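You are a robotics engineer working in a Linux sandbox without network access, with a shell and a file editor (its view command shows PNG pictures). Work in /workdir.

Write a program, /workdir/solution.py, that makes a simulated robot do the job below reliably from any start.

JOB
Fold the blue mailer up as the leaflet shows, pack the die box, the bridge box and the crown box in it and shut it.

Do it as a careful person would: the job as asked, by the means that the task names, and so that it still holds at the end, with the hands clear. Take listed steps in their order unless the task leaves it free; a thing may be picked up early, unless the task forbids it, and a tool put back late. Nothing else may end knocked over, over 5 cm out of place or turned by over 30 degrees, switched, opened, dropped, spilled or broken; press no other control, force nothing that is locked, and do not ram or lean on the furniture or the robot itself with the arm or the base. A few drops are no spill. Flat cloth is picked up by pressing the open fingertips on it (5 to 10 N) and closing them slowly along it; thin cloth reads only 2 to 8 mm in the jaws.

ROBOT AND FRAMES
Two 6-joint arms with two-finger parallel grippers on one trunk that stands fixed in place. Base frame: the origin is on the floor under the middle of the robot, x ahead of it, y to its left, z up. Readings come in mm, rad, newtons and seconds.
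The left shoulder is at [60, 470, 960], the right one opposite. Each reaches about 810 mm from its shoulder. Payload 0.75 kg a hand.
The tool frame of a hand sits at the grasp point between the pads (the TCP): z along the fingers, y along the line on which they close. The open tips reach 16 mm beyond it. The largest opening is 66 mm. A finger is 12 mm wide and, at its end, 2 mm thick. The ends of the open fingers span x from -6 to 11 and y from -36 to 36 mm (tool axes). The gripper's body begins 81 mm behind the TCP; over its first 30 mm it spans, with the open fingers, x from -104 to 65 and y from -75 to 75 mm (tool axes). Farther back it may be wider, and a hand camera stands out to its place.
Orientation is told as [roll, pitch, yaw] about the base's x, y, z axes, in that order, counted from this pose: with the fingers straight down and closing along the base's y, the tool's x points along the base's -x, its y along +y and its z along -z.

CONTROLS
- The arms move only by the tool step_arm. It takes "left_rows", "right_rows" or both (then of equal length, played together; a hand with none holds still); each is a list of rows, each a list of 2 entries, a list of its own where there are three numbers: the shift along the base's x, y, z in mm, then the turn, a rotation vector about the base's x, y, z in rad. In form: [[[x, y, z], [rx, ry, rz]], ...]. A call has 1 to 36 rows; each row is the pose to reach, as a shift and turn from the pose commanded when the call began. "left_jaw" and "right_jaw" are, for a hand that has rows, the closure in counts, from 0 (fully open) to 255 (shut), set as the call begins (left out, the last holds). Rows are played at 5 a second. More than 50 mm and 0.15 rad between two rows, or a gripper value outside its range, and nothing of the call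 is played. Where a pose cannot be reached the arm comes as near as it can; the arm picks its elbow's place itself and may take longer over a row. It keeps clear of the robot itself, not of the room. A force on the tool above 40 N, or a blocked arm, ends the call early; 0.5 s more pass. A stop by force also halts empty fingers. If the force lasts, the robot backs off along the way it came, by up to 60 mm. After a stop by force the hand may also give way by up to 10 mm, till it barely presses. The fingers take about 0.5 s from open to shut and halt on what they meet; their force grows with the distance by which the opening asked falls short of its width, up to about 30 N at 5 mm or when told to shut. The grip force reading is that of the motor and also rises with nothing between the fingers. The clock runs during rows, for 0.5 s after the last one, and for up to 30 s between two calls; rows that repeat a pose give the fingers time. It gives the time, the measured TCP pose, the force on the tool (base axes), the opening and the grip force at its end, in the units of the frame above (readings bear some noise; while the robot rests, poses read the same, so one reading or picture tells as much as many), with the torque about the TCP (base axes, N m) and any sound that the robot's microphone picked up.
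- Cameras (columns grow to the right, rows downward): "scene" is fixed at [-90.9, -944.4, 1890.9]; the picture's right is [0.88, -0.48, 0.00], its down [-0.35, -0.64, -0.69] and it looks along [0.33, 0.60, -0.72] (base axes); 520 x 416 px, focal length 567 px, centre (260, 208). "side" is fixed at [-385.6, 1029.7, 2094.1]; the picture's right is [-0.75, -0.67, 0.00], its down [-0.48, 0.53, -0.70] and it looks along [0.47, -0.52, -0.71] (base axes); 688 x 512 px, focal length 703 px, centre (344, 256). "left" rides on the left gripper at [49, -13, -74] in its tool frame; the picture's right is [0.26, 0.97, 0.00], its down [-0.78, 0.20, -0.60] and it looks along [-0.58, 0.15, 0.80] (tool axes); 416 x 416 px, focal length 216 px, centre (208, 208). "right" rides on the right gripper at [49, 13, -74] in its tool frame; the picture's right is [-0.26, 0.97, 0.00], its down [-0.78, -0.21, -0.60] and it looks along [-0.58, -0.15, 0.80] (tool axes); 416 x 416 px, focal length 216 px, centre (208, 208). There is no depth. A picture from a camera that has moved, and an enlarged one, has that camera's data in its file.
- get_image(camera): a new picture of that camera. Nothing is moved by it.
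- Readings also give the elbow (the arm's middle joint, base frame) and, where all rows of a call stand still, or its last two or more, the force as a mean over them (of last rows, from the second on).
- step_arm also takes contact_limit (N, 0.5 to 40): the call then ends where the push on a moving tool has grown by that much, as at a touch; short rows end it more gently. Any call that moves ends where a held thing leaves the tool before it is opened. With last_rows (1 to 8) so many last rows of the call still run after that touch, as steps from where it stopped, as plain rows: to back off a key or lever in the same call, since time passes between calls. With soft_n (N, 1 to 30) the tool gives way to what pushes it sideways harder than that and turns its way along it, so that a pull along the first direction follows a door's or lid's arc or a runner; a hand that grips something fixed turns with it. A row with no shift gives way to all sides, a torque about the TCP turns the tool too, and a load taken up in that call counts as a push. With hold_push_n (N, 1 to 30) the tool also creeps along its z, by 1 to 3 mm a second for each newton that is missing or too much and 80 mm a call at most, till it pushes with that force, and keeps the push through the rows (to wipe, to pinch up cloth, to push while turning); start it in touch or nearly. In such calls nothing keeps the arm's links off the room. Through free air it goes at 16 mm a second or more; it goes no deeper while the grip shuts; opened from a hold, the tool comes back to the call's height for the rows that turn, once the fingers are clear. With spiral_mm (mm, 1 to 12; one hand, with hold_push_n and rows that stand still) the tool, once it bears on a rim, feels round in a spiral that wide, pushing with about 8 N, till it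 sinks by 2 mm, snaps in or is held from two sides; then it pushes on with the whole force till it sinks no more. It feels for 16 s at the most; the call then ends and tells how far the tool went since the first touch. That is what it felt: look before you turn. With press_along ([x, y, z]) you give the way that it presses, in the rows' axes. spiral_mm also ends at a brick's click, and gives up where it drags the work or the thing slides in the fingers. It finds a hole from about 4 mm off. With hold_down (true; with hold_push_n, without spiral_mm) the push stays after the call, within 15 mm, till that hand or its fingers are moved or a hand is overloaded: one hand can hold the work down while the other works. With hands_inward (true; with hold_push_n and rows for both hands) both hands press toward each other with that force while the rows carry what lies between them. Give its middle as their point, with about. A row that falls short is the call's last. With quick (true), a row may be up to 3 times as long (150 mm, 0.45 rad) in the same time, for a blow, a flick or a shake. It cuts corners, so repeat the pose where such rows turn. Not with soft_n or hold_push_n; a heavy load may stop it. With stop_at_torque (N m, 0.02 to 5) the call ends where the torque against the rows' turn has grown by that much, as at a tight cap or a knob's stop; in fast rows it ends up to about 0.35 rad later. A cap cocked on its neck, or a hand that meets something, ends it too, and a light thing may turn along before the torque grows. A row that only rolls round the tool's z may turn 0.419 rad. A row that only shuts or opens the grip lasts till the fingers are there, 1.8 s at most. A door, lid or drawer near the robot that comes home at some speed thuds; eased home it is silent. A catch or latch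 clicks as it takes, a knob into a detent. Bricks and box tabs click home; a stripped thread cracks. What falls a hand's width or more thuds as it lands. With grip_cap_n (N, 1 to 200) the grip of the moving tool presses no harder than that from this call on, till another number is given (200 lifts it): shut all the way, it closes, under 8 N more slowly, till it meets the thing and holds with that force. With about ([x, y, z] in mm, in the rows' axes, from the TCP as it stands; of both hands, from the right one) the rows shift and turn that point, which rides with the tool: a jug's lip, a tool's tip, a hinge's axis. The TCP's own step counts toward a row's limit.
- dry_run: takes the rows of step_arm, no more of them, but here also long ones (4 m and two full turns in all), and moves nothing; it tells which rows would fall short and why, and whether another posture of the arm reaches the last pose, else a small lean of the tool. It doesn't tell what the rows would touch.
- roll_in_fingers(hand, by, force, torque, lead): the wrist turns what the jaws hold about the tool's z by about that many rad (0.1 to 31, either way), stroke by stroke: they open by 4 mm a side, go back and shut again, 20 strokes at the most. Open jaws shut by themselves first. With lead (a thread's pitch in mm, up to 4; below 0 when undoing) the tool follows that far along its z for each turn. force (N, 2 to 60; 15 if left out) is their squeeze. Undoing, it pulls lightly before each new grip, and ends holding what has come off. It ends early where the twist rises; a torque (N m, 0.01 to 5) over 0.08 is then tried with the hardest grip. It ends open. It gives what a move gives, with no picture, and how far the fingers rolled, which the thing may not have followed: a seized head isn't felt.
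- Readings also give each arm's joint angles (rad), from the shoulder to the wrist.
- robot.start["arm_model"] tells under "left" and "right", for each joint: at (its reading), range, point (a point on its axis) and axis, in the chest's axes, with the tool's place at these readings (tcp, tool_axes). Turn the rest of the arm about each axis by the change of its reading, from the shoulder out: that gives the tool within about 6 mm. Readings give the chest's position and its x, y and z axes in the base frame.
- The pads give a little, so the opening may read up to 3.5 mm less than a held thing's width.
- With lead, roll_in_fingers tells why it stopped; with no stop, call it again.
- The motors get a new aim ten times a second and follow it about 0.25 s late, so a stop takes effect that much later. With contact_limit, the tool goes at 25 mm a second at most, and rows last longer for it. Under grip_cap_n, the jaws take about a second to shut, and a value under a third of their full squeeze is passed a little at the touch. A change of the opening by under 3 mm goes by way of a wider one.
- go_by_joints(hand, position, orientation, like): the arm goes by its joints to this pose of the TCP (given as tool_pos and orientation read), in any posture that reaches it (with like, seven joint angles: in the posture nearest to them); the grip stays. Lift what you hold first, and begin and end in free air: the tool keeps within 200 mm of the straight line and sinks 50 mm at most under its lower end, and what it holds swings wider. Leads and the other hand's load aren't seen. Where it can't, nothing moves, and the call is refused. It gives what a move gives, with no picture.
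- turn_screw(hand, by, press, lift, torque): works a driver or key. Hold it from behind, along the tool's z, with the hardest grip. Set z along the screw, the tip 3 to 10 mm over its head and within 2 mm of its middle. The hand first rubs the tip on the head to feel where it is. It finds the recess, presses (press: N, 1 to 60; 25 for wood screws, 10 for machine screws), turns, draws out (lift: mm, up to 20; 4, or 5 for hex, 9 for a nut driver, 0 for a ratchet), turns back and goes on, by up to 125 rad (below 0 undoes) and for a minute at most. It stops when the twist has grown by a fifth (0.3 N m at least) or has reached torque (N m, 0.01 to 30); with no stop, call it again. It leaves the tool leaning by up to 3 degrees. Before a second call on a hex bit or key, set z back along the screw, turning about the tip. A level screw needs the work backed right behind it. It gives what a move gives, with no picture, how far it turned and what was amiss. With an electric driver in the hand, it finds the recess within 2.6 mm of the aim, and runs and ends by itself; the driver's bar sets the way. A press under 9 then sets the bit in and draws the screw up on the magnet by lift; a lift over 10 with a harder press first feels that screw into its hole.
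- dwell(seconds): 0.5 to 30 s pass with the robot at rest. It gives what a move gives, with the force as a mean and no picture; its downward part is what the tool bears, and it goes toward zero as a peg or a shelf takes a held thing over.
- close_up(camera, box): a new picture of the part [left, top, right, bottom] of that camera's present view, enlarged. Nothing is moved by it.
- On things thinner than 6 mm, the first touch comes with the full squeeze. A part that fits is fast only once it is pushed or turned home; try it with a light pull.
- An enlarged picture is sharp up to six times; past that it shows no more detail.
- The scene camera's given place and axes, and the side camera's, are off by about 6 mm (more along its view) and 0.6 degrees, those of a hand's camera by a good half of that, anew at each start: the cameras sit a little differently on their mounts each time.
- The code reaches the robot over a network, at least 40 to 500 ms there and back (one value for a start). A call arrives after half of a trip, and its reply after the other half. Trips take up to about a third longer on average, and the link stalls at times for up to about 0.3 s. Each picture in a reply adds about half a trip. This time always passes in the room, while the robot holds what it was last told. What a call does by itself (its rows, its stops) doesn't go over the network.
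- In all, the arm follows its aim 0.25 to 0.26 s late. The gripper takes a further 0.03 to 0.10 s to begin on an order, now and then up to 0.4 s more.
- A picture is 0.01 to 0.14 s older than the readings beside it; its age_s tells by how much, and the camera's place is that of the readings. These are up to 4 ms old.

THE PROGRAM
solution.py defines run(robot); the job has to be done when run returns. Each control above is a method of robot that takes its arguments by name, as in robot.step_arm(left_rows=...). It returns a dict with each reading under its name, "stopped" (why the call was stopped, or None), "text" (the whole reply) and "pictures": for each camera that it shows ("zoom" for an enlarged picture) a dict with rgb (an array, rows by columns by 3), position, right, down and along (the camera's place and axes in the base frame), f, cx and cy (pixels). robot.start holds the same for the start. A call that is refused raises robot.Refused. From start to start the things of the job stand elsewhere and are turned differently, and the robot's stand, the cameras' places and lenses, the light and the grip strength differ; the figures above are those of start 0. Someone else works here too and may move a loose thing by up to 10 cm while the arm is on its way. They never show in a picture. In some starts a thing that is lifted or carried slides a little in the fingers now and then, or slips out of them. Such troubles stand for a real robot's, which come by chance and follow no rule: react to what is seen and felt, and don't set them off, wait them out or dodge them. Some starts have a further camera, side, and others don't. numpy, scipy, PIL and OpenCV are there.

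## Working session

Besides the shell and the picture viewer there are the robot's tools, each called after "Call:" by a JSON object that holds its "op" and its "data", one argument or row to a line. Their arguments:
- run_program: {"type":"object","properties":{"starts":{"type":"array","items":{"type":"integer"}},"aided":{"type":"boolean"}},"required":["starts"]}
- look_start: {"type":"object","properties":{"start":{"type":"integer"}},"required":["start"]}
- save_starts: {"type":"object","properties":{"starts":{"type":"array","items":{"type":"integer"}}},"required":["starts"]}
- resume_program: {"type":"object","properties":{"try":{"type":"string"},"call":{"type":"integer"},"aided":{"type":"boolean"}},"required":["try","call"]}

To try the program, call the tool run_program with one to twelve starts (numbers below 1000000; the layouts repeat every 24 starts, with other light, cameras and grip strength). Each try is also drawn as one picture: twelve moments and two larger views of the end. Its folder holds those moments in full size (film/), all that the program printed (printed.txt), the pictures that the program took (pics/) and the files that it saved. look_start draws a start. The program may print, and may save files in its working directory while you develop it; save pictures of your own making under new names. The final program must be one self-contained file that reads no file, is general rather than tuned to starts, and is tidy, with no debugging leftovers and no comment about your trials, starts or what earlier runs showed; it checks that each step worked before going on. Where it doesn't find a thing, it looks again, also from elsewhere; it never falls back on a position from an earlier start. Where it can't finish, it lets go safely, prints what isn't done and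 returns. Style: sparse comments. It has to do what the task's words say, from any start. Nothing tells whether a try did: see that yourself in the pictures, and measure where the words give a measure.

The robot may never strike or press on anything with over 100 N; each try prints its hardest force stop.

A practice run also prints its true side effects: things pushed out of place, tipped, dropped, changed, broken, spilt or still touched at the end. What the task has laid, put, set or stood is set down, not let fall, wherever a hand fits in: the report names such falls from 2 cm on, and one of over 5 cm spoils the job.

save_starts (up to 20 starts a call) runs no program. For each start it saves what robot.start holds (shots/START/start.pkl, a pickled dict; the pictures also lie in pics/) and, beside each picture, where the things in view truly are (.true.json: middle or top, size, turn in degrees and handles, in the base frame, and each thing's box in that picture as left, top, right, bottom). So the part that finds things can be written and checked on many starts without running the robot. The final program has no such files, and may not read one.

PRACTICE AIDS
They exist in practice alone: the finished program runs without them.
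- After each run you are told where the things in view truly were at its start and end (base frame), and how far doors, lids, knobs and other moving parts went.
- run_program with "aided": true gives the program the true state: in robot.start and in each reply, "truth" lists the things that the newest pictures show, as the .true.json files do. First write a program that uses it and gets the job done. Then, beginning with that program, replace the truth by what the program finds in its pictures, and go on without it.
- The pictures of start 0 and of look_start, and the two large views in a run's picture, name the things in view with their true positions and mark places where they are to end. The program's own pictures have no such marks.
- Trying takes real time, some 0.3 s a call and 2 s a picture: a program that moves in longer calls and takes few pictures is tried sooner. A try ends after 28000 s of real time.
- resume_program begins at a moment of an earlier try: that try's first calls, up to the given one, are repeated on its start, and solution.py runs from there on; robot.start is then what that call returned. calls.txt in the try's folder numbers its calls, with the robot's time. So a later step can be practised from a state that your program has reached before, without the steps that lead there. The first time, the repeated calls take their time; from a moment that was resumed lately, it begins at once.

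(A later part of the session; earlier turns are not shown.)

```bash
cd /workdir; cat src/job.py
```

```text
# ---------------------------------------------------------------- reaching
def behind(p, R, push, width):
    """The hand's pose that puts the end of the rear finger, as seen along push, at p."""
    return p + R[:, 1] * np.sign(R[:, 1] @ push) * width / 2, R


def sole(R):
    """How far a fingertip's lowest corner lies under its middle."""
    return (5 * abs(R[2, 0]) + 2.2 * abs(R[2, 1])) * UP


def leaning(arm, push, back=(0,), aside=(0,)):
    """Tool axes that close along push, with their rank: leaning back and to the left by these angles, best first."""
    level = np.cross(UP, push)
    axes = [(abs(a - back[0]) + 0.3 * abs(b - aside[0]), turn(-np.radians(a) * level) @ turn(-np.radians(b) * push)
             @ pointing(bearing(push), 90, roll)) for a in back for b in aside for roll in (90, -90)]
    return [(rank + arm.swing(R), R) for rank, R in axes]


def on_platform(p, R):
    points = hand_points(p, R, OPEN)
    return ((points[:, 0] < 205) & (points[:, 2] < 848)).any()


def flatwise(heading, roll):
    """Tool axes, in a flat panel's axes, with the fingers on both its faces."""
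    return pointing(heading, 0, 90 + roll)


HOLDING = 14
ANY_SIDE = (0, 10, -10, 20, -20, 30, -30, 38, -38)


class Reacher(Watcher):
    things = np.zeros((0, 3))

    def other(self, arm):
        return self.right if arm is self.left else self.left

    def hindrance(self, arm, poses, width, touch=(), alone=False, margin=4, mailer=None):
        """What is in the way of these poses, if anything. The fingers may touch the panels named."""
        if arm.room(poses) < 0:
            return 'the joints'
        other = self.other(arm)
        others = hand_points(*other.aim, other.width)
        mailer = mailer or self.mailer
        card, raised = mailer.cloud(), mailer.cloud(touch)
        raised = raised[raised[:, 2] > TABLE + 5]
        for p, R, *_ in poses:
            body = p + BODY @ R.T
            if body[:, 2].min() < TABLE + 8:
                return 'the table'
            if on_platform(p, R):
                return 'the platform'
            if not alone and min(body_gap(others, p, R), finger_gap(others, p, R, width)) < 22:
                return 'the other hand'
            if body_gap(card, p, R) < margin + 2 or finger_gap(raised, p, R, width) < margin:
                return 'the card'
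            if min(body_gap(self.things, p, R), finger_gap(self.things, p, R, width)) < margin:
                return 'another thing'

    def over(self, arm, p, R, height):
        p = np.r_[p[:2], max(p[2], TABLE + height)]
        while arm.joints(p, R)[2] < arm.LOW[2] + 0.05:
            p = p + 5 * unit((arm.shoulder - p) * [1, 1, 0])
        for _ in range(8):
            R = arm.pose(np.clip(arm.joints(p, R), arm.LOW + 0.03, arm.HIGH - 0.03))[1]
        return p, R

    def travel(self, arm, p, R, width):
        """Up, across by the lowest clear way, and down to the pose."""
        self.let_go(arm, 0)
        shares = np.linspace(0, 1, 14)
        for margin, height, straight in itertools.product((10, 2), (25, 50, 90, 130, 180, 250), (True, False)):
            a, b = (arm.joints(*self.over(arm, *end, height)) for end in (arm.aim, (p, R)))
            way = [arm.between(a, b, t) if straight else arm.pose(a + t * (b - a)) for t in shares]
            if not self.hindrance(arm, way, max(width, arm.width), margin=margin):
                break
        else:
            raise NoWay(f'the {arm.name} hand has no clear way')
        start, *way = way[::13] if straight else way
        if abs(width - arm.width) < 3:
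            return self.move({arm: [start, *way, (p, R)]})
        self.move({arm: [start]})
        self.move({arm: [*way, (p, R)]}, jaws={arm: width})

    def let_go(self, arm, rise=30):
        p, R = arm.aim
        if arm.force.any() or rise:
            self.move({arm: [(p, R), (p + rise * unit(0.2 * UP - R[:, 2]), R)]})

    def stand_back(self, arm):
        R = pointing(-60 * arm.side, 75)
        self.travel(arm, np.r_[360, self.mailer.p[1] + 270 * arm.side, TABLE + 150], R, arm.width)

    def overlook(self, arm, turned=0):
        """Takes the open hand to where its camera has the whole mailer before it."""
        for distance, dip, heading in itertools.product((220, 270, 330), (85, 70), (75, 95, 55)):
            pose = self.viewpoint(arm, pointing(-(heading + turned) * arm.side, dip), self.mailer.at(0, 10 * arm.side, 30), distance)
            if not self.hindrance(arm, [pose], OPEN, margin=25):
                return self.travel(arm, *pose, OPEN)

    def get_clear(self):
        """After a mishap: the hands let go and draw back the way their fingers point."""
        for arm in self.arms:
            if arm.force.any() or finger_gap(self.mailer.cloud(), arm.p, arm.R, arm.width) < 25:
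                p, R = arm.p, arm.R
                self.move({arm: [(p + 2 * UP, R)]}, jaws={arm: min(OPEN, arm.width + 18)}, rest=2, grip_cap_n=200)
                self.move({arm: [self.over(arm, p - 55 * R[:, 2], R, p[2] - TABLE + 30)]}, speed=70)

    def look(self, arm, moved=None, shift=6, spread=0.22):
        """Finds anew how the mailer lies; moved: the angles that some creases are now thought to have."""
        self.mailer = self.mailer.folded(moved or {})
        sigma = unsure(shift, shift / 2, creases=2)
        sigma[[5 + INDEX[name] for name in moved or ()]] = spread
        for turned in (0, 30, -30):
            if arm:
                self.overlook(arm, turned)
            views = [self.fixed_view(name, self.mailer.at(40, 0, 50), 260) for name in self.trusted]
            views += [self.hand_view(hand) for hand in self.arms if hand is arm or not arm]
            for lost in (False, True):
                m, seen = self.mailer.copy(), [copy.copy(view) for view in views]
                if lost:
                    m = locate(m, seen, m.yaw + np.radians(np.arange(-60, 61, 5)))[0]
                estimate(m, seen, sigma)
                self.saw(m, seen)
                if share_found(seen) > 0.4:
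                    self.mailer = m
                    return m
        raise Trouble('the mailer was lost from sight')

    def press(self, arm, p, R, force=21):
        self.travel(arm, p + 8 * UP, R, HOLDING)
        self.move({arm: [(p, R), (p, R, -force * UP)]}, speed=40)

    def stances(self, arm, spots):
        """Poses, best first, in which both fingertips press on one of these spots of the flat card."""
        options = []
        for k, spot in enumerate(spots):
            p = self.mailer.at(*spot, CARD / 2)
            if arm.force.any() and np.linalg.norm(p - arm.p) < 15:
                options.append((-9, arm.aim))
            for aside, dip, roll in itertools.product((-40, -20, 0, 20, 40), range(35, 91, 5), (0, -70, 70)):
                R = pointing(bearing(p - arm.shoulder) + aside, dip, roll)
                if arm.room([(p, R)]) > 0 and not on_platform(p - 30 * UP, R):
                    rank = 6 * k + abs(aside) / 5 + abs(dip - 65) / 3 + abs(roll) / 7
                    options.append((rank, (p + sole(R) + abs(R[2, 1]) * HOLDING / 2 * UP, R)))
        return [pose for _, pose in sorted(options, key=lambda option: option[0])
                if not self.hindrance(arm, [pose], HOLDING, alone=True)]

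    def hold(self, arm, spots):
        for stance in self.stances(arm, spots):
            if not self.hindrance(arm, [stance], HOLDING, margin=8):
                return self.press(arm, *stance, force=10)
        raise NoWay('there is no place to hold the mailer down')

    def arrange(self, arm, options, plan, width, moved, spots):
        """Takes the best option whose plan (hand poses, the mailer's states) is clear and leaves the other hand room.

        That hand is put to press on one of the spots, or stands back if there are none; with None it stays."""
        other, clear, self.touched = self.other(arm), {}, moved
        stances = functools.cache(lambda: self.stances(other, spots) if spots else [other.aim if spots is None else None])
        options = [option for _, option in sorted(options, key=lambda option: option[0])]

        def work(option):
            poses, states = plan(option)
            why = arm.room(poses) < 0 and 'the joints'
            for pose, m in zip(poses, states):
                why = why or self.hindrance(arm, [pose], width, moved, alone=True, mailer=m)
            self.why(why, poses)
            card = np.vstack([m.cloud() for m in states])[::2]
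            return not why and (card[card[:, 2] > TABLE + 6], np.vstack([hand_points(*pose[:2], width) for pose in poses]))

        def gap(pose, card, hand):
            return min(min(body_gap(points, *pose), finger_gap(points, *pose, HOLDING)) + bonus
                       for points, bonus in ((card, 99 if spots is None else 18), (hand, 0)))

        for need in (35, 22):
            for k, option in enumerate(options):
                if k not in clear:
                    clear[k] = work(option)
                for stance in stances() if clear[k] else ():
                    if stance is None:
                        if gap(other.aim, *clear[k]) < 60:
                            self.stand_back(other)
                        self.let_go(other, 30 * other.force.any())
                        return option
                    if gap(stance, *clear[k]) > need:
                        self.chosen(arm, plan(option)[0], stance, gap(stance, *clear[k]))
                        if spots and not (other.force.any() and np.allclose(stance[0], other.aim[0])):
                            if body_gap(hand_points(*arm.aim, arm.width), stance[0] + 40 * UP, stance[1]) < 70:
                                self.stand_back(arm)
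                            self.press(other, *stance)
                        return option
        raise NoWay(f'the hands cannot get at the {moved[0]}')


# ---------------------------------------------------------------- folding
HANDLE = 'back_ear', 1
BASE = [(-10, -45), (15, -45), (25, -60), (25, -75), (20, -105), (0, -135), (0, -195)]


class Folder(Reacher):
    def unpinch(self, arm, width=30, away=30):
        self.grip(arm, width)
        p, R = arm.aim
        self.move({arm: [self.over(arm, p - away * R[:, 2], R, p[2] - TABLE + 0.8 * away)]}, speed=100)

    def take(self, arm, name, spots, headings, states, holds=(), touch=(), width=36):
        """Pinches a panel at one of these spots; gives the poses that carry it through these states of the mailer.

        headings: ways that the fingers may point in the flat panel, best first."""
        def plan(option):
            spot, grasp = option
            poses = [(m.on(name, *spot), m.frames()[0][INDEX[name]] @ grasp) for m in states]
            line = spot - np.arange(80)[:, None] * grasp[:2, 2]
            depth = np.any([_inside(INDEX[n], line, 0.1) for n in (name, *touch)], 0).sum()
            edge, R = self.mailer.on(name, *line[depth - 1]), poses[0][1]
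            return [(edge + k * R[:, 2], R) for k in (-9, 0.6 * depth)] + poses, [self.mailer] * 2 + states

        options = [(10 * i + 4 * k + arm.swing(plan((spot, grasp))[0][0][1]), (spot, grasp))
                   for i, spot in enumerate(spots) for k, heading in enumerate(headings)
                   for grasp in (flatwise(heading, 0), flatwise(heading, 180))]
        before, first, *poses = plan(self.arrange(arm, options, plan, 6, [name, *touch], holds))[0]
        self.travel(arm, *before, width)
        self.move({arm: [first, poses[0]]}, speed=70)
        self.settle(arm, within=2)
        self.grip(arm, 0)
        if arm.width < 0.7:
            raise Trouble(f'the pinch missed the {name}')
        return [(*pose, m) for pose, m in zip(poses, states)]

    def carry(self, arm, steps, speed=80):
        self.move({arm: [(p, R) for p, R, _ in steps]}, speed=speed)
        self.mailer = steps[-1][2].copy()
        self.probe_all(arm, self.mailer)

    def between(self, start, end, steps):
        """States of the mailer on the way from some crease angles to others."""
        return [self.mailer.folded({name: start.get(name, self.mailer[name]) * (1 - t) + end[name] * t for name in end})
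                for t in np.linspace(0, 1, steps + 1)]

    def slide(self, m, x, y, yaw):
        """States of the mailer on the way to another place."""
        states, spin = [], (yaw - m.yaw + np.pi) % (2 * np.pi) - np.pi
        for t, up in ((0, 0), (0.05, 2), (0.5, 2), (1, 2), (1, 0)):
            states.append(m.copy())
            states[-1].p, states[-1].R = m.p + np.r_[t * ([x, y] - m.p[:2]), up], turn(t * spin * UP) @ m.R
        return states

    def shift(self, arm, *place):
        """Slides the mailer to this place by its front wall or, while that is down, by its ear."""
        m = self.mailer
        if m['front'] > 50:
            states = self.slide(m.folded({'front': max(80, m['front'])}), *place)
            steps = self.take(arm, 'front', [(-101, v) for v in (25, -25, 45)], (0, -15, 15, -30, 30), states, (), width=30)
        else:
            steps = self.take(arm, HANDLE, [(95, 115)], (-90, -75, -105, -60, -120), self.slide(m, *place))
        self.carry(arm, steps)
        self.unpinch(arm)
        return {'front': m['front']}

    def twist_ear(self, arm, s):
        ear, leaned = ('front_ear', s), self.mailer['front']
        states = self.between({'front': 88}, {'front': 88, ear: 158}, 8)
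        steps = self.take(arm, ear, [(-100, 123 * s)], (0, -15 * s, 15 * s), states, [(10, -195)], ['front'], width=26)
        self.carry(arm, steps)
        self.carry(arm, steps[:3:-1])
        self.unpinch(arm, 16, 35)
        return {ear: 79, 'front': leaned}

    def hook(self, arm, s, holds):
        """Pinches a side by its inner wall and lifts the outer wall with it."""
        inner, top, outer = ('inner', s), ('top', s), ('outer', s)
        self.mailer[inner] = min(self.mailer[inner] + 20, max(self.mailer[inner], 55))
        for bent in (50, 38, 26):
            states = self.between({}, {outer: 4, inner: 80}, 2) + self.between({outer: 4, inner: 80}, {outer: 92, inner: bent}, 5)[1:]
            states.append(self.mailer.folded({outer: 47, inner: 42}))
            try:
                steps = self.take(arm, inner, [(0, 205 * s)], [-90 * s + k for k in ANY_SIDE], states, holds,
                                  [top, ('front_ear', s), ('back_ear', s)], 58)
            except NoWay:
                continue
            print('hook', bent)
            self.carry(arm, steps, 60)
            self.unpinch(arm)
            return {outer: 45, inner: 40}
        raise NoWay('the side wall is out of reach')

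    def push_ear(self, arm, ear):
        """Pushes a standing back ear round against its wall with the shut fingers."""
        m, s = self.mailer, ear[1]
        angles = np.r_[m[ear] - 16, np.linspace(m[ear], 178, 8)]
        rim = EDGES[EDGES[:, 0] == INDEX[ear], 1:3]

        def plan(R):
            poses = []
            for angle in angles:
                axes, origin = (part[INDEX[ear]] for part in m.folded({ear: angle}).frames())
< truncated 7 characters >         p = origin + axes @ [97, 122 * s, -CARD / 2 - 3]
                while finger_gap(origin + rim @ axes[:, :2].T, p, R, 0) < 1.5:
                    p = p - axes[:, 2]
                poses.append((p, R))
            return poses, [m.folded({ear: max(a, m[ear])}) for a in angles]

        options = [(abs(k - 65) + abs(dip - 33) + abs(roll) / 20, pointing(np.degrees(m.yaw) - s * k, dip, roll))
                   for k in (35, 45, 55, 65, 75) for dip in (16, 22, 28, 35, 45) for roll in (0, 45, -45, 90, -90, 135, -135)]
        poses = plan(self.arrange(arm, options, plan, 0, [ear, 'back'], None))[0]
        p, R = poses[0]
        self.travel(arm, p - 35 * R[:, 2], R, 0)
        for part in (poses[:5], poses[5:] + poses[-1:]):
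            self.move({arm: part}, speed=60)
            self.probe_all(arm, m)
        self.move({arm: poses[:5:-1] + [(poses[6][0] - 70 * R[:, 2], R)]}, speed=80)

    def bar(self, arm, s, width=14):
        """Draws the front ear upright with the side of the fingers, and stays lying across both ears of this side."""
        m, ears = self.mailer, [('front_ear', s), ('back_ear', s)]
        angles = np.linspace(m['front'], 91, 4)

        def plan(R):
            down, ahead = (R[:, k] * np.sign(R[:, k] @ way) for k, way in ((0, -UP), (1, -m.R[:, 0])))
            keel = -24 * R[:, 2] + 13.6 * down + (width / 2 + 2.4) * ahead
            poses = [(m.folded({'front': a}).on(ears[0], -108, 129 * s) - keel, R) for a in angles]
            return [(poses[0][0] + 14 * UP, R)] + poses, [m.folded({'front': a}) for a in (angles[0], *angles)]

        ahead = np.degrees(m.yaw)
        options = [(abs(k - 86) + abs(dip - 22) + roll / 20, pointing(ahead - s * k, dip, roll))
                   for k in (90, 82, 74, 66) for dip in (17, 22, 28, 34) for roll in (0, 180)]
        above, *poses = plan(self.arrange(arm, options, plan, width, ears, None))[0]
        self.travel(arm, *above, width)
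        self.settle(arm)
        self.probe_all(arm, m)
        self.move({arm: [poses[0], (poses[0][0] - UP, above[1], -3 * UP)]}, speed=30)
        self.probe_all(arm, m)
        self.move({arm: [(p - UP, R, -3 * UP) for p, R in poses]}, speed=25)
        self.probe_all(arm, m)
        p, R = poses[-1]
        self.move({arm: [(p - UP, R, 2 * m.R[:, 0] - 5 * UP)]}, speed=20, rest=1)
        self.glimpse('bar', arm, 'front', 'back', *ears)
        self.move({arm: [(p + 3 * UP, R, 2 * m.R[:, 0] - 7 * UP)]}, jaws={arm: 32}, rest=3)
        self.glimpse('wide', arm, 'front', 'back', *ears)
        self.move({arm: [(p + 3 * UP, R, m.R[:, 0] - 18 * UP)]}, rest=1)
        m['front'] = 90

    def ease(self, arm, rise=3):
        """Lets the walls come off their stops: they must not lean in when a side is shut."""
        p, R = arm.p + rise * UP, arm.R
        self.move({arm: [(p, R, -3 * UP)]}, rest=1)
        for _ in range(5):
            self.glimpse('ease', arm, 'front', 'back')
            lack = (p - arm.p)[2]
            if abs(lack) < 0.8:
                break
            self.move({arm: [(p, R, arm.force + np.clip(0.7 * lack, -2, 2) * UP)]}, rest=1)

    def break_back(self, arm):
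        """Works the back crease by the ear; then the other hand keeps the mailer from tipping back."""
        for most, ear in itertools.product((90, 84, 78, 72), (80, 72)):
            up = self.between({HANDLE: ear}, {'back': most, HANDLE: ear}, 6)
            try:
                self.carry(arm, self.take(arm, HANDLE, [(99, 116)], (-105, -115, -125, -135, -145), up + up[5:2:-1],
                                          BASE if self.mailer['back'] > 15 else ()))
            except NoWay:
                continue
            print('break', most, ear)
            if not self.other(arm).force.any():
                self.hold(self.other(arm), BASE)
            self.unpinch(arm)
            return {'back': 0.53 * most - 13, HANDLE: 86}
        raise NoWay('the back ear is out of reach')

    def raise_back(self, arm):
        """Pinches the lid and holds the back wall nearly up; gives the step that stands it upright."""
        self.mailer['back'] = max(33, self.mailer['back'])
        states = self.between({}, {'back': 78, 'lid': 8}, 4) + [self.mailer.folded({'back': 89, 'lid': 13})]
        steps = self.take(arm, 'lid', [(180, 72), (195, 72), (212, 72)], (-120, -130, -110, -100), states, [(0, -195)],
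                          [('wing', 1)], OPEN)
        self.carry(arm, steps[:-1])
        self.move({arm: [(*arm.aim, -3 * UP)]})
        return steps[-1]

    def shove(self, arm, s, holds, way, reach, width, ending):
        """Plans to push a side inward with the leading fingertip, this far from the inner wall's crease.

        way: angles of the side's three creases; ending: further places of that fingertip, from the wall's foot."""
        m, inward = self.mailer, -s * self.mailer.R[:, 1]
        inner, top, outer = ('inner', s), ('top', s), ('outer', s)
        states = [m.folded({outer: a, top: b, inner: c}) for a, b, c in way[:1] + way]

        def plan(R):
            poses = []
            for k, state in enumerate(states):
                lean = turn(np.radians(np.interp(k, (2, 5), (10, 0))) * np.cross(inward, UP)) @ R
                tip, edge = (state.on(inner, -6, v * s, -CARD / 2) for v in (160.25 + reach, 223))
                face = lean[:, 2] - 0.43 * inward
                if edge[2] > tip[2]:
                    tip = min(tip, edge + (tip[2] - edge[2]) / face[2] * face, key=lambda p: p @ inward)
                poses.append(behind(tip + sole(R) - (1 + 12 * (k == 0)) * inward, lean, -inward, width))
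            poses += [behind(m.at(-6, s * (HALF_V - v), w) + sole(R), R, -inward, width) for v, w in ending]
            return poses, states + states[-1:] * len(ending)

        options = leaning(arm, inward, (2, 5, 8), [s * -k for k in (12, 18, 6, 25, 0, 32)])
        poses = plan(self.arrange(arm, options, plan, width, [inner, top, outer, ('front_ear', s), ('back_ear', s)], holds))[0]
        self.travel(arm, *poses[0], width)
        return poses[1:]

    def crimp(self, arm, s, holds):
        """Folds the narrow top of a side, by pressing beside its ridge while the outer wall stands at its stop."""
        m, inward = self.mailer, -s * self.mailer.R[:, 1]
        inner, top, outer = ('inner', s), ('top', s), ('outer', s)
        way = [(m[outer] + t * (90 - m[outer]), m[top], m[inner] + 2 * t) for t in (0, 0.25, 0.5, 0.75, 1)]
        way += [(90, max(6, m[top]), 64), (90, max(10, m[top]), 74)]
        poses = self.shove(arm, s, holds, way, 11, 9, [(12, 71), (14, 69.5), (16, 68), (17, 66)])
        self.move({arm: poses[:5]}, speed=60)
        self.glimpse('up', arm, outer, top, inner)
        for pose, (push, press) in zip(poses[5:], ((0, 5), (0, 11), (2.5, 13), (3, 16), (2, 19), (1, 22))):
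            self.move({arm: [(*pose, push * inward - press * UP)]}, speed=25)
            self.glimpse('crimp', arm, outer, top, inner)
        p, R = poses[-1]
        self.move({arm: [(p + 4 * UP, R), (p + 22 * UP - 25 * inward, R), (p + 30 * UP - 70 * inward, R)]}, speed=60)
        return {outer: 47, top: 45, inner: 42}

    def roll(self, arm, s, holds, width=50):
        """Pushes a side over the ears, till the hand straddles the wall."""
        m = self.mailer
        inner, top, outer = ('inner', s), ('top', s), ('outer', s)
        way = [(m[outer] + t * (88 - m[outer]), m[top], m[inner] + 4 * t) for t in (0, 0.25, 0.5, 0.75, 1)]
        way += [(89, m[top] + t * (90 - m[top]), m[inner] + t * (76 - m[inner])) for t in (0.3, 0.55, 0.8)]
        poses = self.shove(arm, s, holds, way, 36, width, [(width / 2 + 3.5, 22)])
        for part in (poses[:5], poses[5:-1], poses[-1:]):
            self.move({arm: part}, speed=60)
            self.glimpse('roll', arm, outer, top, inner)
        self.settle(arm)
        self.grip(arm, 17)

    def arc(self, name, u, v, degrees, w=0.0):
        """Where a point of the flat blank would be with that panel's crease at this angle."""
        return self.mailer.folded({name: degrees}).on(name, u, v, w)

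    def outward(self, name):
        return self.mailer.R @ np.cross(UP, AXIS[INDEX[name]])

    def family(self, name):
        return [n for n, moves in zip(NAMES, MOVES[:, INDEX[name]]) if moves]

    def flip(self, arm, name, spots, most=54, press=23):
        """Raises a panel: one fingertip presses behind its crease, the other closes on its edge, and the hand rocks over."""
        out, start = self.outward(name), self.mailer[name]

        def at(option, angle, away=0.0, width=OPEN):
            R = turn(np.radians(angle) * np.cross(out, UP)) @ option[0]
            pivot = self.mailer.at(*option[1], CARD / 2) + (away - OPEN) * out + max(0, -OPEN * sin(angle)) * UP
            return behind(pivot + sole(R), R, out, width)

        def plan(option):
            return ([at(option, -5, 7), at(option, most / 2), at(option, most)],
                    [self.mailer.folded({name: start + a}) for a in (0, most / 2, most)])

        options = [(rank + 2 * k, (R, spot)) for rank, R in leaning(arm, -out, (2.4,), ANY_SIDE) for k, spot in enumerate(spots)]
        option = self.arrange(arm, options, plan, OPEN, self.family(name), ())
        p, R = at(option, -5, 7) if start < 11 else at(option, 0, max(0, 7 - start / 4))
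        self.travel(arm, p + 4 * UP, R, OPEN)
        self.settle(arm)
        if start < 11:
            self.move({arm: [(p - UP, R, -2 * UP), (p - UP - 12 * out, R, -1.5 * UP - out)]}, speed=30)
            self.mailer.p += min(0, (arm.p - p) @ out + 7) * out
        self.move({arm: [(*at(option, 0), -3 * UP), (*at(option, 0), -press * UP)]}, speed=30)
        tilt = 0
        for _ in range(4):
            # The inner fingertip has to bear the load, with the outer one just touching the table.
            excess = -OPEN * arm.R[2, 1] * np.sign(arm.R[:, 1] @ out) - 2.5
            if excess < 0.3 and (excess > -0.3 or start >= 11):
                break
            tilt += 1.2 * np.degrees(excess / OPEN)
            self.move({arm: [(*at(option, tilt), -press * UP)]})
        self.grip(arm, 0, grip_cap_n=14)
        self.glimpse('shut', arm, name)
        least = 50 * cos(start)
        if arm.width > least:
            self.move({arm: [(*at(option, a, 0, arm.width), -force * UP) for a, force in ((4, 19), (14, 15), (most, 10))]}, speed=45)
        self.glimpse('flip', arm, name)
        held = arm.width > least
        if not held:
            self.move({arm: [(arm.p + 5 * UP, arm.R)]}, speed=50)
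        self.grip(arm, OPEN, grip_cap_n=200)
        p, R = arm.aim
        self.move({arm: [(p, R), (p + 12 * out + 8 * UP, R), (p + 20 * out + 55 * UP, R)]}, speed=80)
        return {name: start + held * (21 - start / 4)}

    def sweep(self, arm, name, u, v, spots, most, width=30):
        """Pushes a raised panel over by its edge with one finger behind it, and lets it come back."""
        out = self.outward(name)
        hinge = self.mailer.on(name, *np.where(AXIS[INDEX[name]][:2], (u, v), PIVOT[INDEX[name]][:2]))
        start = np.clip(22, self.mailer[name] - 10, self.mailer[name])
        gap = self.arc(name, u, v, start)[2] - TABLE - 3

        def at(R, angle, away=0.0, up=0.0):
            along = unit(R[:, 2] - np.cross(UP, out) * (R[:, 2] @ np.cross(UP, out)))
            inward = unit(hinge - self.arc(name, u, v, angle))
            depth = min(22, gap / abs(along[2]) + max(0, angle - 45) / 2)
            p = self.arc(name, u, v, angle, -CARD / 2) + depth * (along if along @ out > inward @ out else inward)
            return behind(p + sole(R) + away * out + up * UP, R, -out, width)

        def plan(R):
            angles = np.linspace(start, most, 5)
            return [at(R, a, 9 * (a == start)) for a in angles], [self.mailer.folded({name: a}) for a in angles]

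        leans = (25, 30, 20, 15, 10) if start < 22 else (15, 20, 10, 25, 5)
        R = self.arrange(arm, leaning(arm, -out, leans, ANY_SIDE), plan, width, self.family(name), spots)
        self.travel(arm, *at(R, start, 9), width)
        way = [at(R, start, 2)] + [at(R, a) for a in np.r_[np.arange(start + 8, most, 12), most, most]]
        way += [at(R, a) for a in np.linspace(most, 0.45 * most, 6)] + [at(R, 0.42 * most, 5, 35)]
        self.move({arm: way}, speed=70)
        return {name: 0.53 * most - 8}


# ---------------------------------------------------------------- the job
LEFT_INNER, LEFT_OUTER = ('inner', 1), ('outer', 1)


class Job(Folder):
    def astray(self, shift, twist):
        x, y, yaw = self.station
        return np.linalg.norm(self.mailer.p[:2] - [x, y]) > shift or abs(self.mailer.yaw - yaw) > np.radians(twist)

    def next_fold(self):
        """The step that the mailer needs next, as a name, an action and its arguments."""
        m, arm = self.mailer, self.left
        if m['back'] < 15:
            if m[HANDLE] < 11:
                return 'raise the left back ear', self.flip, arm, HANDLE, [(84, 137.3)]
            if m[HANDLE] < 79:
                return 'fold the left back ear', self.sweep, arm, HANDLE, 84, 137.3, [(0, -20), (0, -60), (0, -110), (0, -195)], 176
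            if self.astray(22, 7):
                return 'bring the blank into place', self.shift, arm, *self.station
            if m[LEFT_INNER] < 29 and m['front'] < 11:
                return 'raise the left inner wall', self.flip, arm, LEFT_INNER, [(0, 223.2)]
            if m['front'] < 11:
                return 'raise the front wall', self.flip, arm, 'front', [(-121.5, v) for v in (25, -25, -50)]
            if m['front'] < 61 and max(m['front_ear', s] for s in (1, -1)) < 20:
                return 'fold the front wall', self.sweep, arm, 'front', -121.5, 30, [(45, -60), (40, -75), (30, -110), (20, -135)], 149
            for s in (1, -1):
                if m['front_ear', s] < 66:
                    return 'fold the front ears', self.twist_ear, arm, s
            self.station = self.stations[1]
            if self.astray(12, 5):
                return 'bring the blank into place', self.shift, arm, *self.station
            return 'fold the back wall', self.break_back, arm
        if m['back'] < 25 and m[LEFT_OUTER] < 33:
            return 'fold the back wall', self.break_back, arm
        if m[LEFT_OUTER] < 33:
            return 'fold the left outer wall', self.hook, arm, 1, BASE

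    def advance(self, step):
        name, action, *arguments = step
        print(name)
        try:
            moved = action(*arguments)
        except NoWay:
            if not self.astray(6, 3):
                raise
            moved = self.shift(self.left, *self.station)
        except Trouble as trouble:
            print(f'could not {name}: {trouble}')
            self.get_clear()
            return self.look(self.left, {crease: self.mailer[crease] for crease in self.touched}, 12, 0.45)
        self.look(self.left, moved)
```

```bash
cd /workdir; cat src/head.py src/model.py src/arm.py
```

```text
import copy
import functools
import itertools

import cv2
import numpy as np
from scipy.optimize import least_squares
from scipy.spatial.distance import cdist
from scipy.spatial.transform import Rotation

UP = np.array([0, 0, 1.0])


class Trouble(Exception):
    """A step that could not be done."""


class NoWay(Trouble):
    """A step for which no clear poses were found."""


def turn(vector):
    return Rotation.from_rotvec(vector).as_matrix()


def rotvec(R):
    return Rotation.from_matrix(R).as_rotvec()


def unit(v):
    v = np.asarray(v, float)
    return v / np.linalg.norm(v)


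def cos(degrees):
    return np.cos(np.radians(degrees))


def sin(degrees):
    return np.sin(np.radians(degrees))


# ---------------------------------------------------------------- the mailer
# Mailer axes: u toward the lid, v to the left, w up from the card's middle plane.
TABLE = 740.0
CARD = 3.0
HALF_U, HALF_V, WALL = 56.5, 88.25, 65.0


def _mirror(half):
    return half + [(u, -v) for u, v in reversed(half)]


def _arc(u, v, r, a0, a1, n):
    return [(u + r * np.cos(a), v + r * np.sin(a)) for a in np.radians(np.linspace(a0, a1, n))]


def _panels():
    """name: (parent, a point on the crease, direction away from it, outline)"""
    ear = [(59.9, 85), (59.9, 133.7), (63.5, 137.3), (103.3, 137.3), (117.2, 113.1), (119.7, 85)]
    wing = [(125.0, 76.7), (126.5, 86.6), (129.9, 96.5), (135.8, 105.8), (144.8, 114.5), (156.4, 124),
            (169.7, 133.4), (204.5, 133.4), (225.0, 76.7)]
    out = {
        'base': (None, (0, 0), (1, 0), _mirror([(-HALF_U, HALF_V), (HALF_U, HALF_V)])),
        'front': ('base', (-HALF_U, 0), (-1, 0), _mirror([(-121.5, 86), (-HALF_U, 86)])),
        'back': ('base', (HALF_U, 0), (1, 0), _mirror([(HALF_U, 86), (121.5, 86)])),
        'lid': ('back', (121.5, 0), (1, 0), _mirror([(121.5, 78), (231.3, 78)])),
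        'tuck': ('lid', (231.3, 0), (1, 0), _mirror([(231.3, 72.7)] + _arc(268.5, 50.7, 22, 90, 0, 5))),
    }
    for s in (1, -1):
        def side(points, su=1):
            return [(su * u, s * v) for u, v in points]
        out['front_ear', s] = ('front', (0, 85 * s), (0, s), side(ear, -1))
        out['back_ear', s] = ('back', (0, 85 * s), (0, s), side(ear))
        out['wing', s] = ('lid', (0, 76.7 * s), (0, s), side(wing))
        out['outer', s] = ('base', (0, HALF_V * s), (0, s),
                           side([(-58, HALF_V), (-58, 153.25), (58, 153.25), (58, HALF_V)]))
        out['top', s] = (('outer', s), (0, 153.25 * s), (0, s),
                         side([(-53.8, 153.25), (-53.8, 160.25), (53.8, 160.25), (53.8, 153.25)]))
        out['inner', s] = (('top', s), (0, 160.25 * s), (0, s),
                           side([(-53.8, 160.25), (-50.8, 223.2), (50.8, 223.2), (53.8, 160.25)]))
    return out


PANELS = _panels()
NAMES = list(PANELS)
INDEX = {n: i for i, n in enumerate(NAMES)}
PARENT = [INDEX.get(PANELS[n][0], -1) for n in NAMES]
PIVOT = np.array([[*PANELS[n][1], 0] for n in NAMES], float)
AXIS = np.cross([[*PANELS[n][2], 0] for n in NAMES], [0, 0, 1.0])
OUTLINE = [np.array(PANELS[n][3], float) for n in NAMES]
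MOVES = np.eye(len(NAMES), dtype=bool)
for _i in range(1, len(NAMES)):
    MOVES[_i] |= MOVES[PARENT[_i]]


def _inside(i, uv, margin=0.0):
    """Which of these points of the flat blank lie in panel i, grown by margin."""
    a = OUTLINE[i]
    e = np.roll(a, -1, 0) - a
    n = np.column_stack([e[:, 1], -e[:, 0]]) / np.linalg.norm(e, axis=1)[:, None]
    n *= np.sign(((a - a.mean(0)) * n).sum(1))[:, None]
    return (uv @ n.T - (a * n).sum(1) < margin).all(-1)


def _edge_samples(step=4.0):
    """Rows of panel, u, v, outward normal, and the crease that the edge lies on (0 for a cut edge)."""
    rows = []

    def add(i, a, b, centre, sign=1):
        a, b = np.asarray(a, float), np.asarray(b, float)
        length = np.linalg.norm(b - a)
        n = np.array([b[1] - a[1], a[0] - b[0]]) / length
        n *= sign * np.sign(n @ (a - centre))
        count = max(1, int(length / step))
        for t in (np.arange(count) + 0.5) / count:
            p = a + t * (b - a)
            crease = 0
            for j in range(len(NAMES)):
                if sign > 0 and (PARENT[j] == i or PARENT[i] == j) and _inside(j, (p + 0.7 * n)[None])[0]:
                    crease = max(i, j)
            notch = NAMES[i] == 'front' and p[0] < -121 and abs(p[1]) < 12
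            tab = abs(p[1]) > 223 and 17 < abs(p[0]) < 42
            if not notch and not tab:
                rows.append([i, *p, *n, crease])

    for i, poly in enumerate(OUTLINE):
        for a, b in zip(poly, np.roll(poly, -1, 0)):
            add(i, a, b, poly.mean(0))
    for su in (1, -1):
        for sv in (1, -1):
            slot = np.array([(18, 79), (41.6, 79), (41.6, 83.3), (18, 83.3)]) * [su, sv]
            for a, b in zip(slot, np.roll(slot, -1, 0)):
                add(0, a, b, slot.mean(0), -1)
    notch = _arc(-121.5, 0, 10.5, -75, 75, 6)
    for a, b in zip(notch, notch[1:]):
        add(INDEX['front'], a, b, np.array([-121.5, 0]), -1)
    return np.array(rows)


EDGES = _edge_samples()
_grid = np.mgrid[-120:292:9, -220:224:9].reshape(2, -1).T
SURFACE = [np.vstack([_grid[_inside(i, _grid)], EDGES[EDGES[:, 0] == i, 1:3]]) for i in range(len(NAMES))]


class Mailer:
    """The mailer's pose and the angles of its creases."""

    def __init__(self, x, y, yaw):
        self.p = np.array([x, y, TABLE + CARD / 2])
        self.R = turn([0, 0, yaw])
        self.angle = np.zeros(len(NAMES))

    def copy(self):
        return copy.deepcopy(self)

    def __getitem__(self, name):
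        return np.degrees(self.angle[INDEX[name]])

    def __setitem__(self, name, degrees):
        self.angle[INDEX[name]] = np.radians(degrees)

    @property
    def yaw(self):
        return np.arctan2(self.R[1, 0], self.R[0, 0])

    def at(self, u, v, w):
        return self.p + self.R @ [u, v, w]

    def local(self, point):
        return (point - self.p) @ self.R

    def frames(self):
        Rs, ps = [self.R], [self.p]
        folds = Rotation.from_rotvec(AXIS * self.angle[:, None]).as_matrix()
        for i in range(1, len(NAMES)):
            R = Rs[PARENT[i]] @ folds[i]
            ps.append(ps[PARENT[i]] + (Rs[PARENT[i]] - R) @ PIVOT[i])
            Rs.append(R)
        return np.array(Rs), np.array(ps)

    def on(self, name, u, v, w=0.0):
        """Where a point of the flat blank now is."""
        Rs, ps = self.frames()
        return ps[INDEX[name]] + Rs[INDEX[name]] @ [u, v, w]

    def folded(self, angles):
        other = self.copy()
        for name, degrees in angles.items():
            other[name] = degrees
        return other

    def tipped(self, name, degrees):
        """Folded at this panel's crease, with the panel staying where it is."""
        other = self.folded({name: degrees})
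        (R0, p0), (R1, p1) = ([part[INDEX[name]] for part in m.frames()] for m in (self, other))
        other.R, other.p = R0 @ R1.T @ self.R, p0 + R0 @ R1.T @ (self.p - p1)
        return other

    def cloud(self, without=()):
        """Points all over the card."""
        return np.vstack([p + uv[:0 if name in without else None] @ R[:, :2].T
                          for name, uv, R, p in zip(NAMES, SURFACE, *self.frames())])
# ---------------------------------------------------------------- the arms
TOOL_DOWN = np.diag([-1.0, 1, -1])
TIP = np.array([3.2, 0, 16.0])
OPEN = 66.0


def _spin(axis, a):
    c, s = np.cos(a), np.sin(a)
    return np.array({'x': [[1, 0, 0], [0, c, -s], [0, s, c]], 'y': [[c, 0, s], [0, 1, 0], [-s, 0, c]],
                     'z': [[c, -s, 0], [s, c, 0], [0, 0, 1]]}[axis])


def pointing(heading, dip=90, roll=0):
    """Tool axes with the fingers at this heading and dip; without roll they close level, across the heading."""
    heading, dip, roll = np.radians([heading, dip, roll])
    return _spin('z', heading) @ _spin('y', dip - np.pi / 2) @ TOOL_DOWN @ _spin('z', roll)


# The hand's body as blocks (low and high corner), from the fingertips: slide rail, both cameras, wrist.
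BLOCKS = np.array([((-22, -78, -127), (22, 78, -97)), ((22, -20, -110), (62, 20, -82)),
                   ((-108, -22, -161), (-30, 22, -116)), ((-30, -30, -230), (30, 30, -127))], float)
BODY = np.array([(x, y, z) for low, high in BLOCKS
                 for x in np.linspace(low[0], high[0], 3) for y in np.linspace(low[1], high[1], 2 + int(high[1] / 20))
                 for z in np.linspace(low[2], high[2], 2 + int((high[2] - low[2]) / 40))])


def hand_points(p, R, width):
    fingers = [(x * (5 + 0.345 * d), s * (width / 2 + y), -d) for d in (0, 15, 30, 50, 70)
               for x in (-1, 1) for s in (1, -1) for y in (0.1 * d, 2.2 + 0.43 * d)]
    return p + np.vstack([BODY, fingers]) @ R.T


def body_gap(points, p, R):
    local = ((points - p) @ R)[:, None]
    return np.sqrt((np.maximum(np.maximum(BLOCKS[:, 0] - local, local - BLOCKS[:, 1]), 0) ** 2).sum(2).min(initial=1e6))


def finger_gap(points, p, R, width):
    x, y, z = ((points - p) @ R).T
    d, y = np.clip(-z, 0, 72), np.abs(y) - width / 2
    outside = [np.abs(x) - 5 - 0.345 * d, np.maximum(0.1 * d - y, y - 2.2 - 0.43 * d), np.maximum(z, -97 - z)]
    return np.sqrt((np.maximum(outside, 0) ** 2).sum(0).min(initial=1e6))


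class Arm:
    """One arm. Joints: azimuth, shoulder, elbow, forearm roll, wrist pitch, wrist roll.

    Its poses are those of the point midway between the fingertips, corrected by the calibration."""
    LOW = np.array([-3.0, -1.7, 0.55, -2.95, 0.25, -2.95])
    HIGH = np.array([3.0, 1.2, 3.0, 2.95, 2.1, 2.95])
    STIFFNESS = np.array([43, 265, 227, 10.4, 37, 10.4])
    UPPER, FORE, HAND = 305.94, 300.0, 199.7
    BEND = np.arctan2(60, 300)
    FLANGE = np.array([[0, 0, 1.0], [0, 1, 0], [-1, 0, 0]])

    def __init__(self, name, start):
        self.name, self.side = name, 1 if name == 'left' else -1
        self.shoulder = np.array(start['chest position']) + [60, 470 * self.side, 0]
        self.offset, self.mount = np.zeros(6), np.zeros(6)
        self.read(start)
        self.restart(self.tool(self.q))

    def read(self, reply):
        s = -self.side
        self.q = np.array(reply[self.name + '_joint angles'])[[0, 1, 3, 4, 5, 6]] * [s, 1, 1, s, 1, s]
        self.width = reply[self.name + '_grip_width']
        self.told = (np.array(reply[self.name + '_tool_pos']),
                     Rotation.from_euler('xyz', reply[self.name + '_orientation']).as_matrix() @ TOOL_DOWN)

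    def restart(self, sent):
        self.sent, self.goal = sent, self.q.copy()
        self.way, self.trim, self.force = np.zeros(6), np.zeros(6), np.zeros(3)

    def chain(self, q):
        """Elbow, wrist and the tool's axes."""
        R = _spin('z', q[0])
        elbow = self.shoulder + R @ _spin('y', q[1] + self.BEND)[:, 2] * self.UPPER
        R = R @ _spin('y', q[1] + q[2] - np.pi / 2)
        return elbow, elbow + R[:, 0] * self.FORE, R @ _spin('x', q[3]) @ _spin('y', q[4]) @ _spin('x', q[5]) @ self.FLANGE

    def tool(self, q):
        _, wrist, R = self.chain(q)
        return wrist + R[:, 2] * self.HAND, R

    def pose(self, q):
        p, R = self.tool(q + self.offset)
        return p + R @ TIP, R

    @property
    def p(self):
        return self.pose(self.q)[0]

    @property
    def R(self):
        return self.pose(self.q)[1]

    @property
    def aim(self):
        return self.pose(self.goal)

    def swing(self, R):
        return np.linalg.norm(rotvec(R @ self.aim[1].T))

    def joints(self, p, R):
        d = p - R @ TIP - R[:, 2] * self.HAND - self.shoulder
        a, b, reach = self.UPPER, self.FORE, np.linalg.norm(d)
        lift = np.arccos(np.clip((a * a + reach * reach - b * b) / (2 * a * reach), -1, 1))
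        bend = np.arccos(np.clip((reach * reach - a * a - b * b) / (2 * a * b), -1, 1))
        q = [np.arctan2(d[1], d[0]), np.arctan2(np.hypot(d[0], d[1]), d[2]) - lift - self.BEND, bend + self.BEND]
        W = (_spin('z', q[0]) @ _spin('y', q[1] + q[2] - np.pi / 2)).T @ R @ self.FLANGE.T
        wrist = [np.arctan2(W[1, 0], -W[2, 0]), np.arccos(np.clip(W[0, 0], -1, 1)), np.arctan2(W[0, 1], W[0, 2])]
        return np.array(q + wrist) - self.offset

    def room(self, poses):
        """How far, in rad, these poses in a row stay from the joints' limits."""
        q = np.unwrap([self.joints(*pose[:2]) for pose in poses], axis=0)
        return min((q - self.LOW).min(), (self.HIGH - q).min())

    def torque(self, q, force):
        here = self.pose(q)[0]
        return np.array([(self.pose(q + 1e-3 * e)[0] - here) @ force for e in np.eye(6)])

    def command(self, q, force):
        """Takes q as the next goal; gives the pose to ask for, allowing for sag, friction and a force to exert."""
        elbow, wrist, R = self.chain(q)
        out = np.array([np.cos(q[0]), np.sin(q[0]), 0])
        upper, fore, hand = (elbow - self.shoulder) @ out, (wrist - elbow) @ out, R[:, 2] @ out
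        sag = np.array([0, 0.0564 * upper + 0.0386 * fore + 2.84 * hand, 0.0273 * fore + 2 * hand, 0, 0, 0])
        sag[3:5] = 5 * np.hypot(*R[:2, 2]) * np.array([0, np.cos(q[3])])
        friction = np.array([5.4, 0.5 + 0.53 * abs(sag[1]), 6.9, 2.5, 2.2, 5.0])
        spring = self.torque(q, force) / self.STIFFNESS if force.any() else 0
        self.way = np.clip(self.way + (q - self.goal) / 0.0015, -1, 1)
        self.trim *= np.exp(-np.abs(q - self.goal) / 0.15)
        self.goal, self.force = q, force
        return self.tool(q + (self.way * friction - sag) / 1000 + spring + self.trim)

    def between(self, a, b, t):
        """The pose at share t of the way between two sets of joint angles."""
        (p0, R0), (p1, R1) = self.pose(a), self.pose(b)
        if np.abs(b - a)[3:].max() < 0.8:
            R = turn(t * rotvec(R1 @ R0.T)) @ R0
        else:
            R = self.pose(a + t * (b - a))[1]
        return p0 + t * (p1 - p0), R

    def balls(self):
        elbow, wrist, _ = self.chain(self.q + self.offset)
        hand = hand_points(self.p, self.R, self.width)
        links = np.vstack([np.linspace(self.shoulder, elbow, 10), np.linspace(elbow, wrist, 10)])
        return [(links, 75), (hand[:len(BODY)], 30), (hand[len(BODY):], 16)]

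    def camera(self, picture):
        """Where the hand's camera is said to sit, in tool axes."""
        p, R = self.told
        axes = np.column_stack([picture['right'], picture['down'], picture['along']])
        return (np.array(picture['position']) - p) @ R, Rotation.from_matrix(R.T @ axes).as_matrix()


def counts(width):
    return int(np.interp(width, [0, 0.5, 4, 14, 25, 45, 56, OPEN], [255, 250, 240, 200, 160, 80, 40, 0]))


class Body:
    """Both arms, moved along fingertip poses (place, axes) or (place, axes, force to exert)."""

    def __init__(self, robot):
        self.robot = robot
        self.left, self.right = self.arms = [Arm(name, robot.start) for name in ('left', 'right')]

    def call(self, control, **arguments):
        reply = getattr(self.robot, control)(**arguments)
        if 'left_tool_pos' in reply:
            for arm in self.arms:
                arm.read(reply)
        return reply

    def jump(self, arm, p, R):
        """Goes by the joints, in free air; afterwards the commanded pose is known for sure."""
        q = arm.joints(p, R)
        p, R = arm.tool(q)
        s = -arm.side
        self.call('go_by_joints', hand=arm.name, position=p.tolist(), like=np.insert(q * [s, 1, 1, s, 1, s], 2, 0).tolist(),
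                  orientation=Rotation.from_matrix(R @ TOOL_DOWN).as_euler('xyz').tolist())
        arm.restart((p, R))

    def move(self, paths, speed=140, jaws=None, rest=0, **options):
        """paths: for each arm a list of poses; the arms go through theirs in step. jaws: openings in mm."""
        plans = {arm: [] for arm in paths}
        for k in range(max(map(len, paths.values()))):
            legs, rows = {}, 1
            for arm, path in paths.items():
                p, R, *force = path[min(k, len(path) - 1)]
                q0, f0 = plans[arm][-1] if plans[arm] else (arm.goal, arm.force)
                q = arm.joints(np.asarray(p, float), R)
                if np.linalg.norm(arm.pose(q)[0] - p) > 3:
                    raise Trouble(f'the {arm.name} arm cannot reach {np.round(p)}')
                legs[arm] = q0, q, f0, np.array(force[0] if force else np.zeros(3), float)
                probes = [arm.between(q0, q, t) for t in np.linspace(0, 1, 5)]
                swing = 4 * max(np.linalg.norm(rotvec(b[1] @ a[1].T)) for a, b in zip(probes, probes[1:]))
                rows = max(rows, swing / min(0.115, speed / 700), np.linalg.norm(p - probes[0][0]) / (speed / 5),
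                           np.linalg.norm(legs[arm][3] - f0) / 4)
            rows = int(np.ceil(rows))
            for arm, (q0, q, f0, f) in legs.items():
                plans[arm] += [(arm.joints(*arm.between(q0, q, t)), f0 + t * (f - f0)) for t in np.arange(1, rows + 1) / rows]
        poses = {arm: [arm.command(*step) for step in plan + plan[-1:] * rest] for arm, plan in plans.items()}
        options.update({arm.name + '_jaw': counts(width) for arm, width in (jaws or {}).items()})
        self.play(poses, options)

    def play(self, poses, options):
        def gap(a, b):
            return max(np.linalg.norm(a[0] - b[0]) / 48, np.linalg.norm(rotvec(a[1] @ b[1].T)) / 0.145)

        while any(poses.values()):
            rows, last = {arm: [] for arm in poses}, {arm: arm.sent for arm in poses}
            for _ in range(36):
                if not any(poses.values()) or any(r and np.linalg.norm(r[-1][1]) > 2.8 for r in rows.values()):
                    break
                share = 1 / np.ceil(max(gap(poses[arm][0], last[arm]) for arm in poses) + 1e-9)
                for arm in poses:
                    (p0, R0), (p, R) = last[arm], poses[arm].pop(0) if share == 1 else poses[arm][0]
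                    p, R = last[arm] = p0 + share * (p - p0), turn(share * rotvec(R @ R0.T)) @ R0
                    rows[arm].append([(p - arm.sent[0]).tolist(), rotvec(R @ arm.sent[1].T).tolist()])
            reply = self.call('step_arm', **{arm.name + '_rows': rows[arm] for arm in rows}, **options)
            short = [key for key in reply if 'out of reach' in key or 'short' in key]
            for arm in poses:
                arm.sent = last[arm]
            if reply['stopped'] or short:
                for arm in poses:
                    arm.restart(arm.told)
                raise Trouble(f"a move was cut short: {reply['stopped'] or short[0]}")

    def settle(self, *arms, within=1.2):
        """Works off what the joints still lack of their goals."""
        for _ in range(3):
            poses = {}
            for arm in arms:
                if np.linalg.norm(arm.p - arm.aim[0]) > within:
                    lack = arm.goal - arm.q
                    off = np.abs(lack) > 0.0012
                    onward = np.sign(lack) * arm.way > 0.5
                    arm.trim += np.clip(lack, -0.03, 0.03) * (off & onward)
                    arm.way = np.where(off, np.sign(lack), arm.way)
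                    poses[arm] = [arm.command(arm.goal, arm.force)]
            if not poses:
                break
            self.play(poses, {})

    def grip(self, arm, width, **options):
        self.move({arm: [(*arm.aim, arm.force)]}, jaws={arm: width}, rest=1, **options)
```

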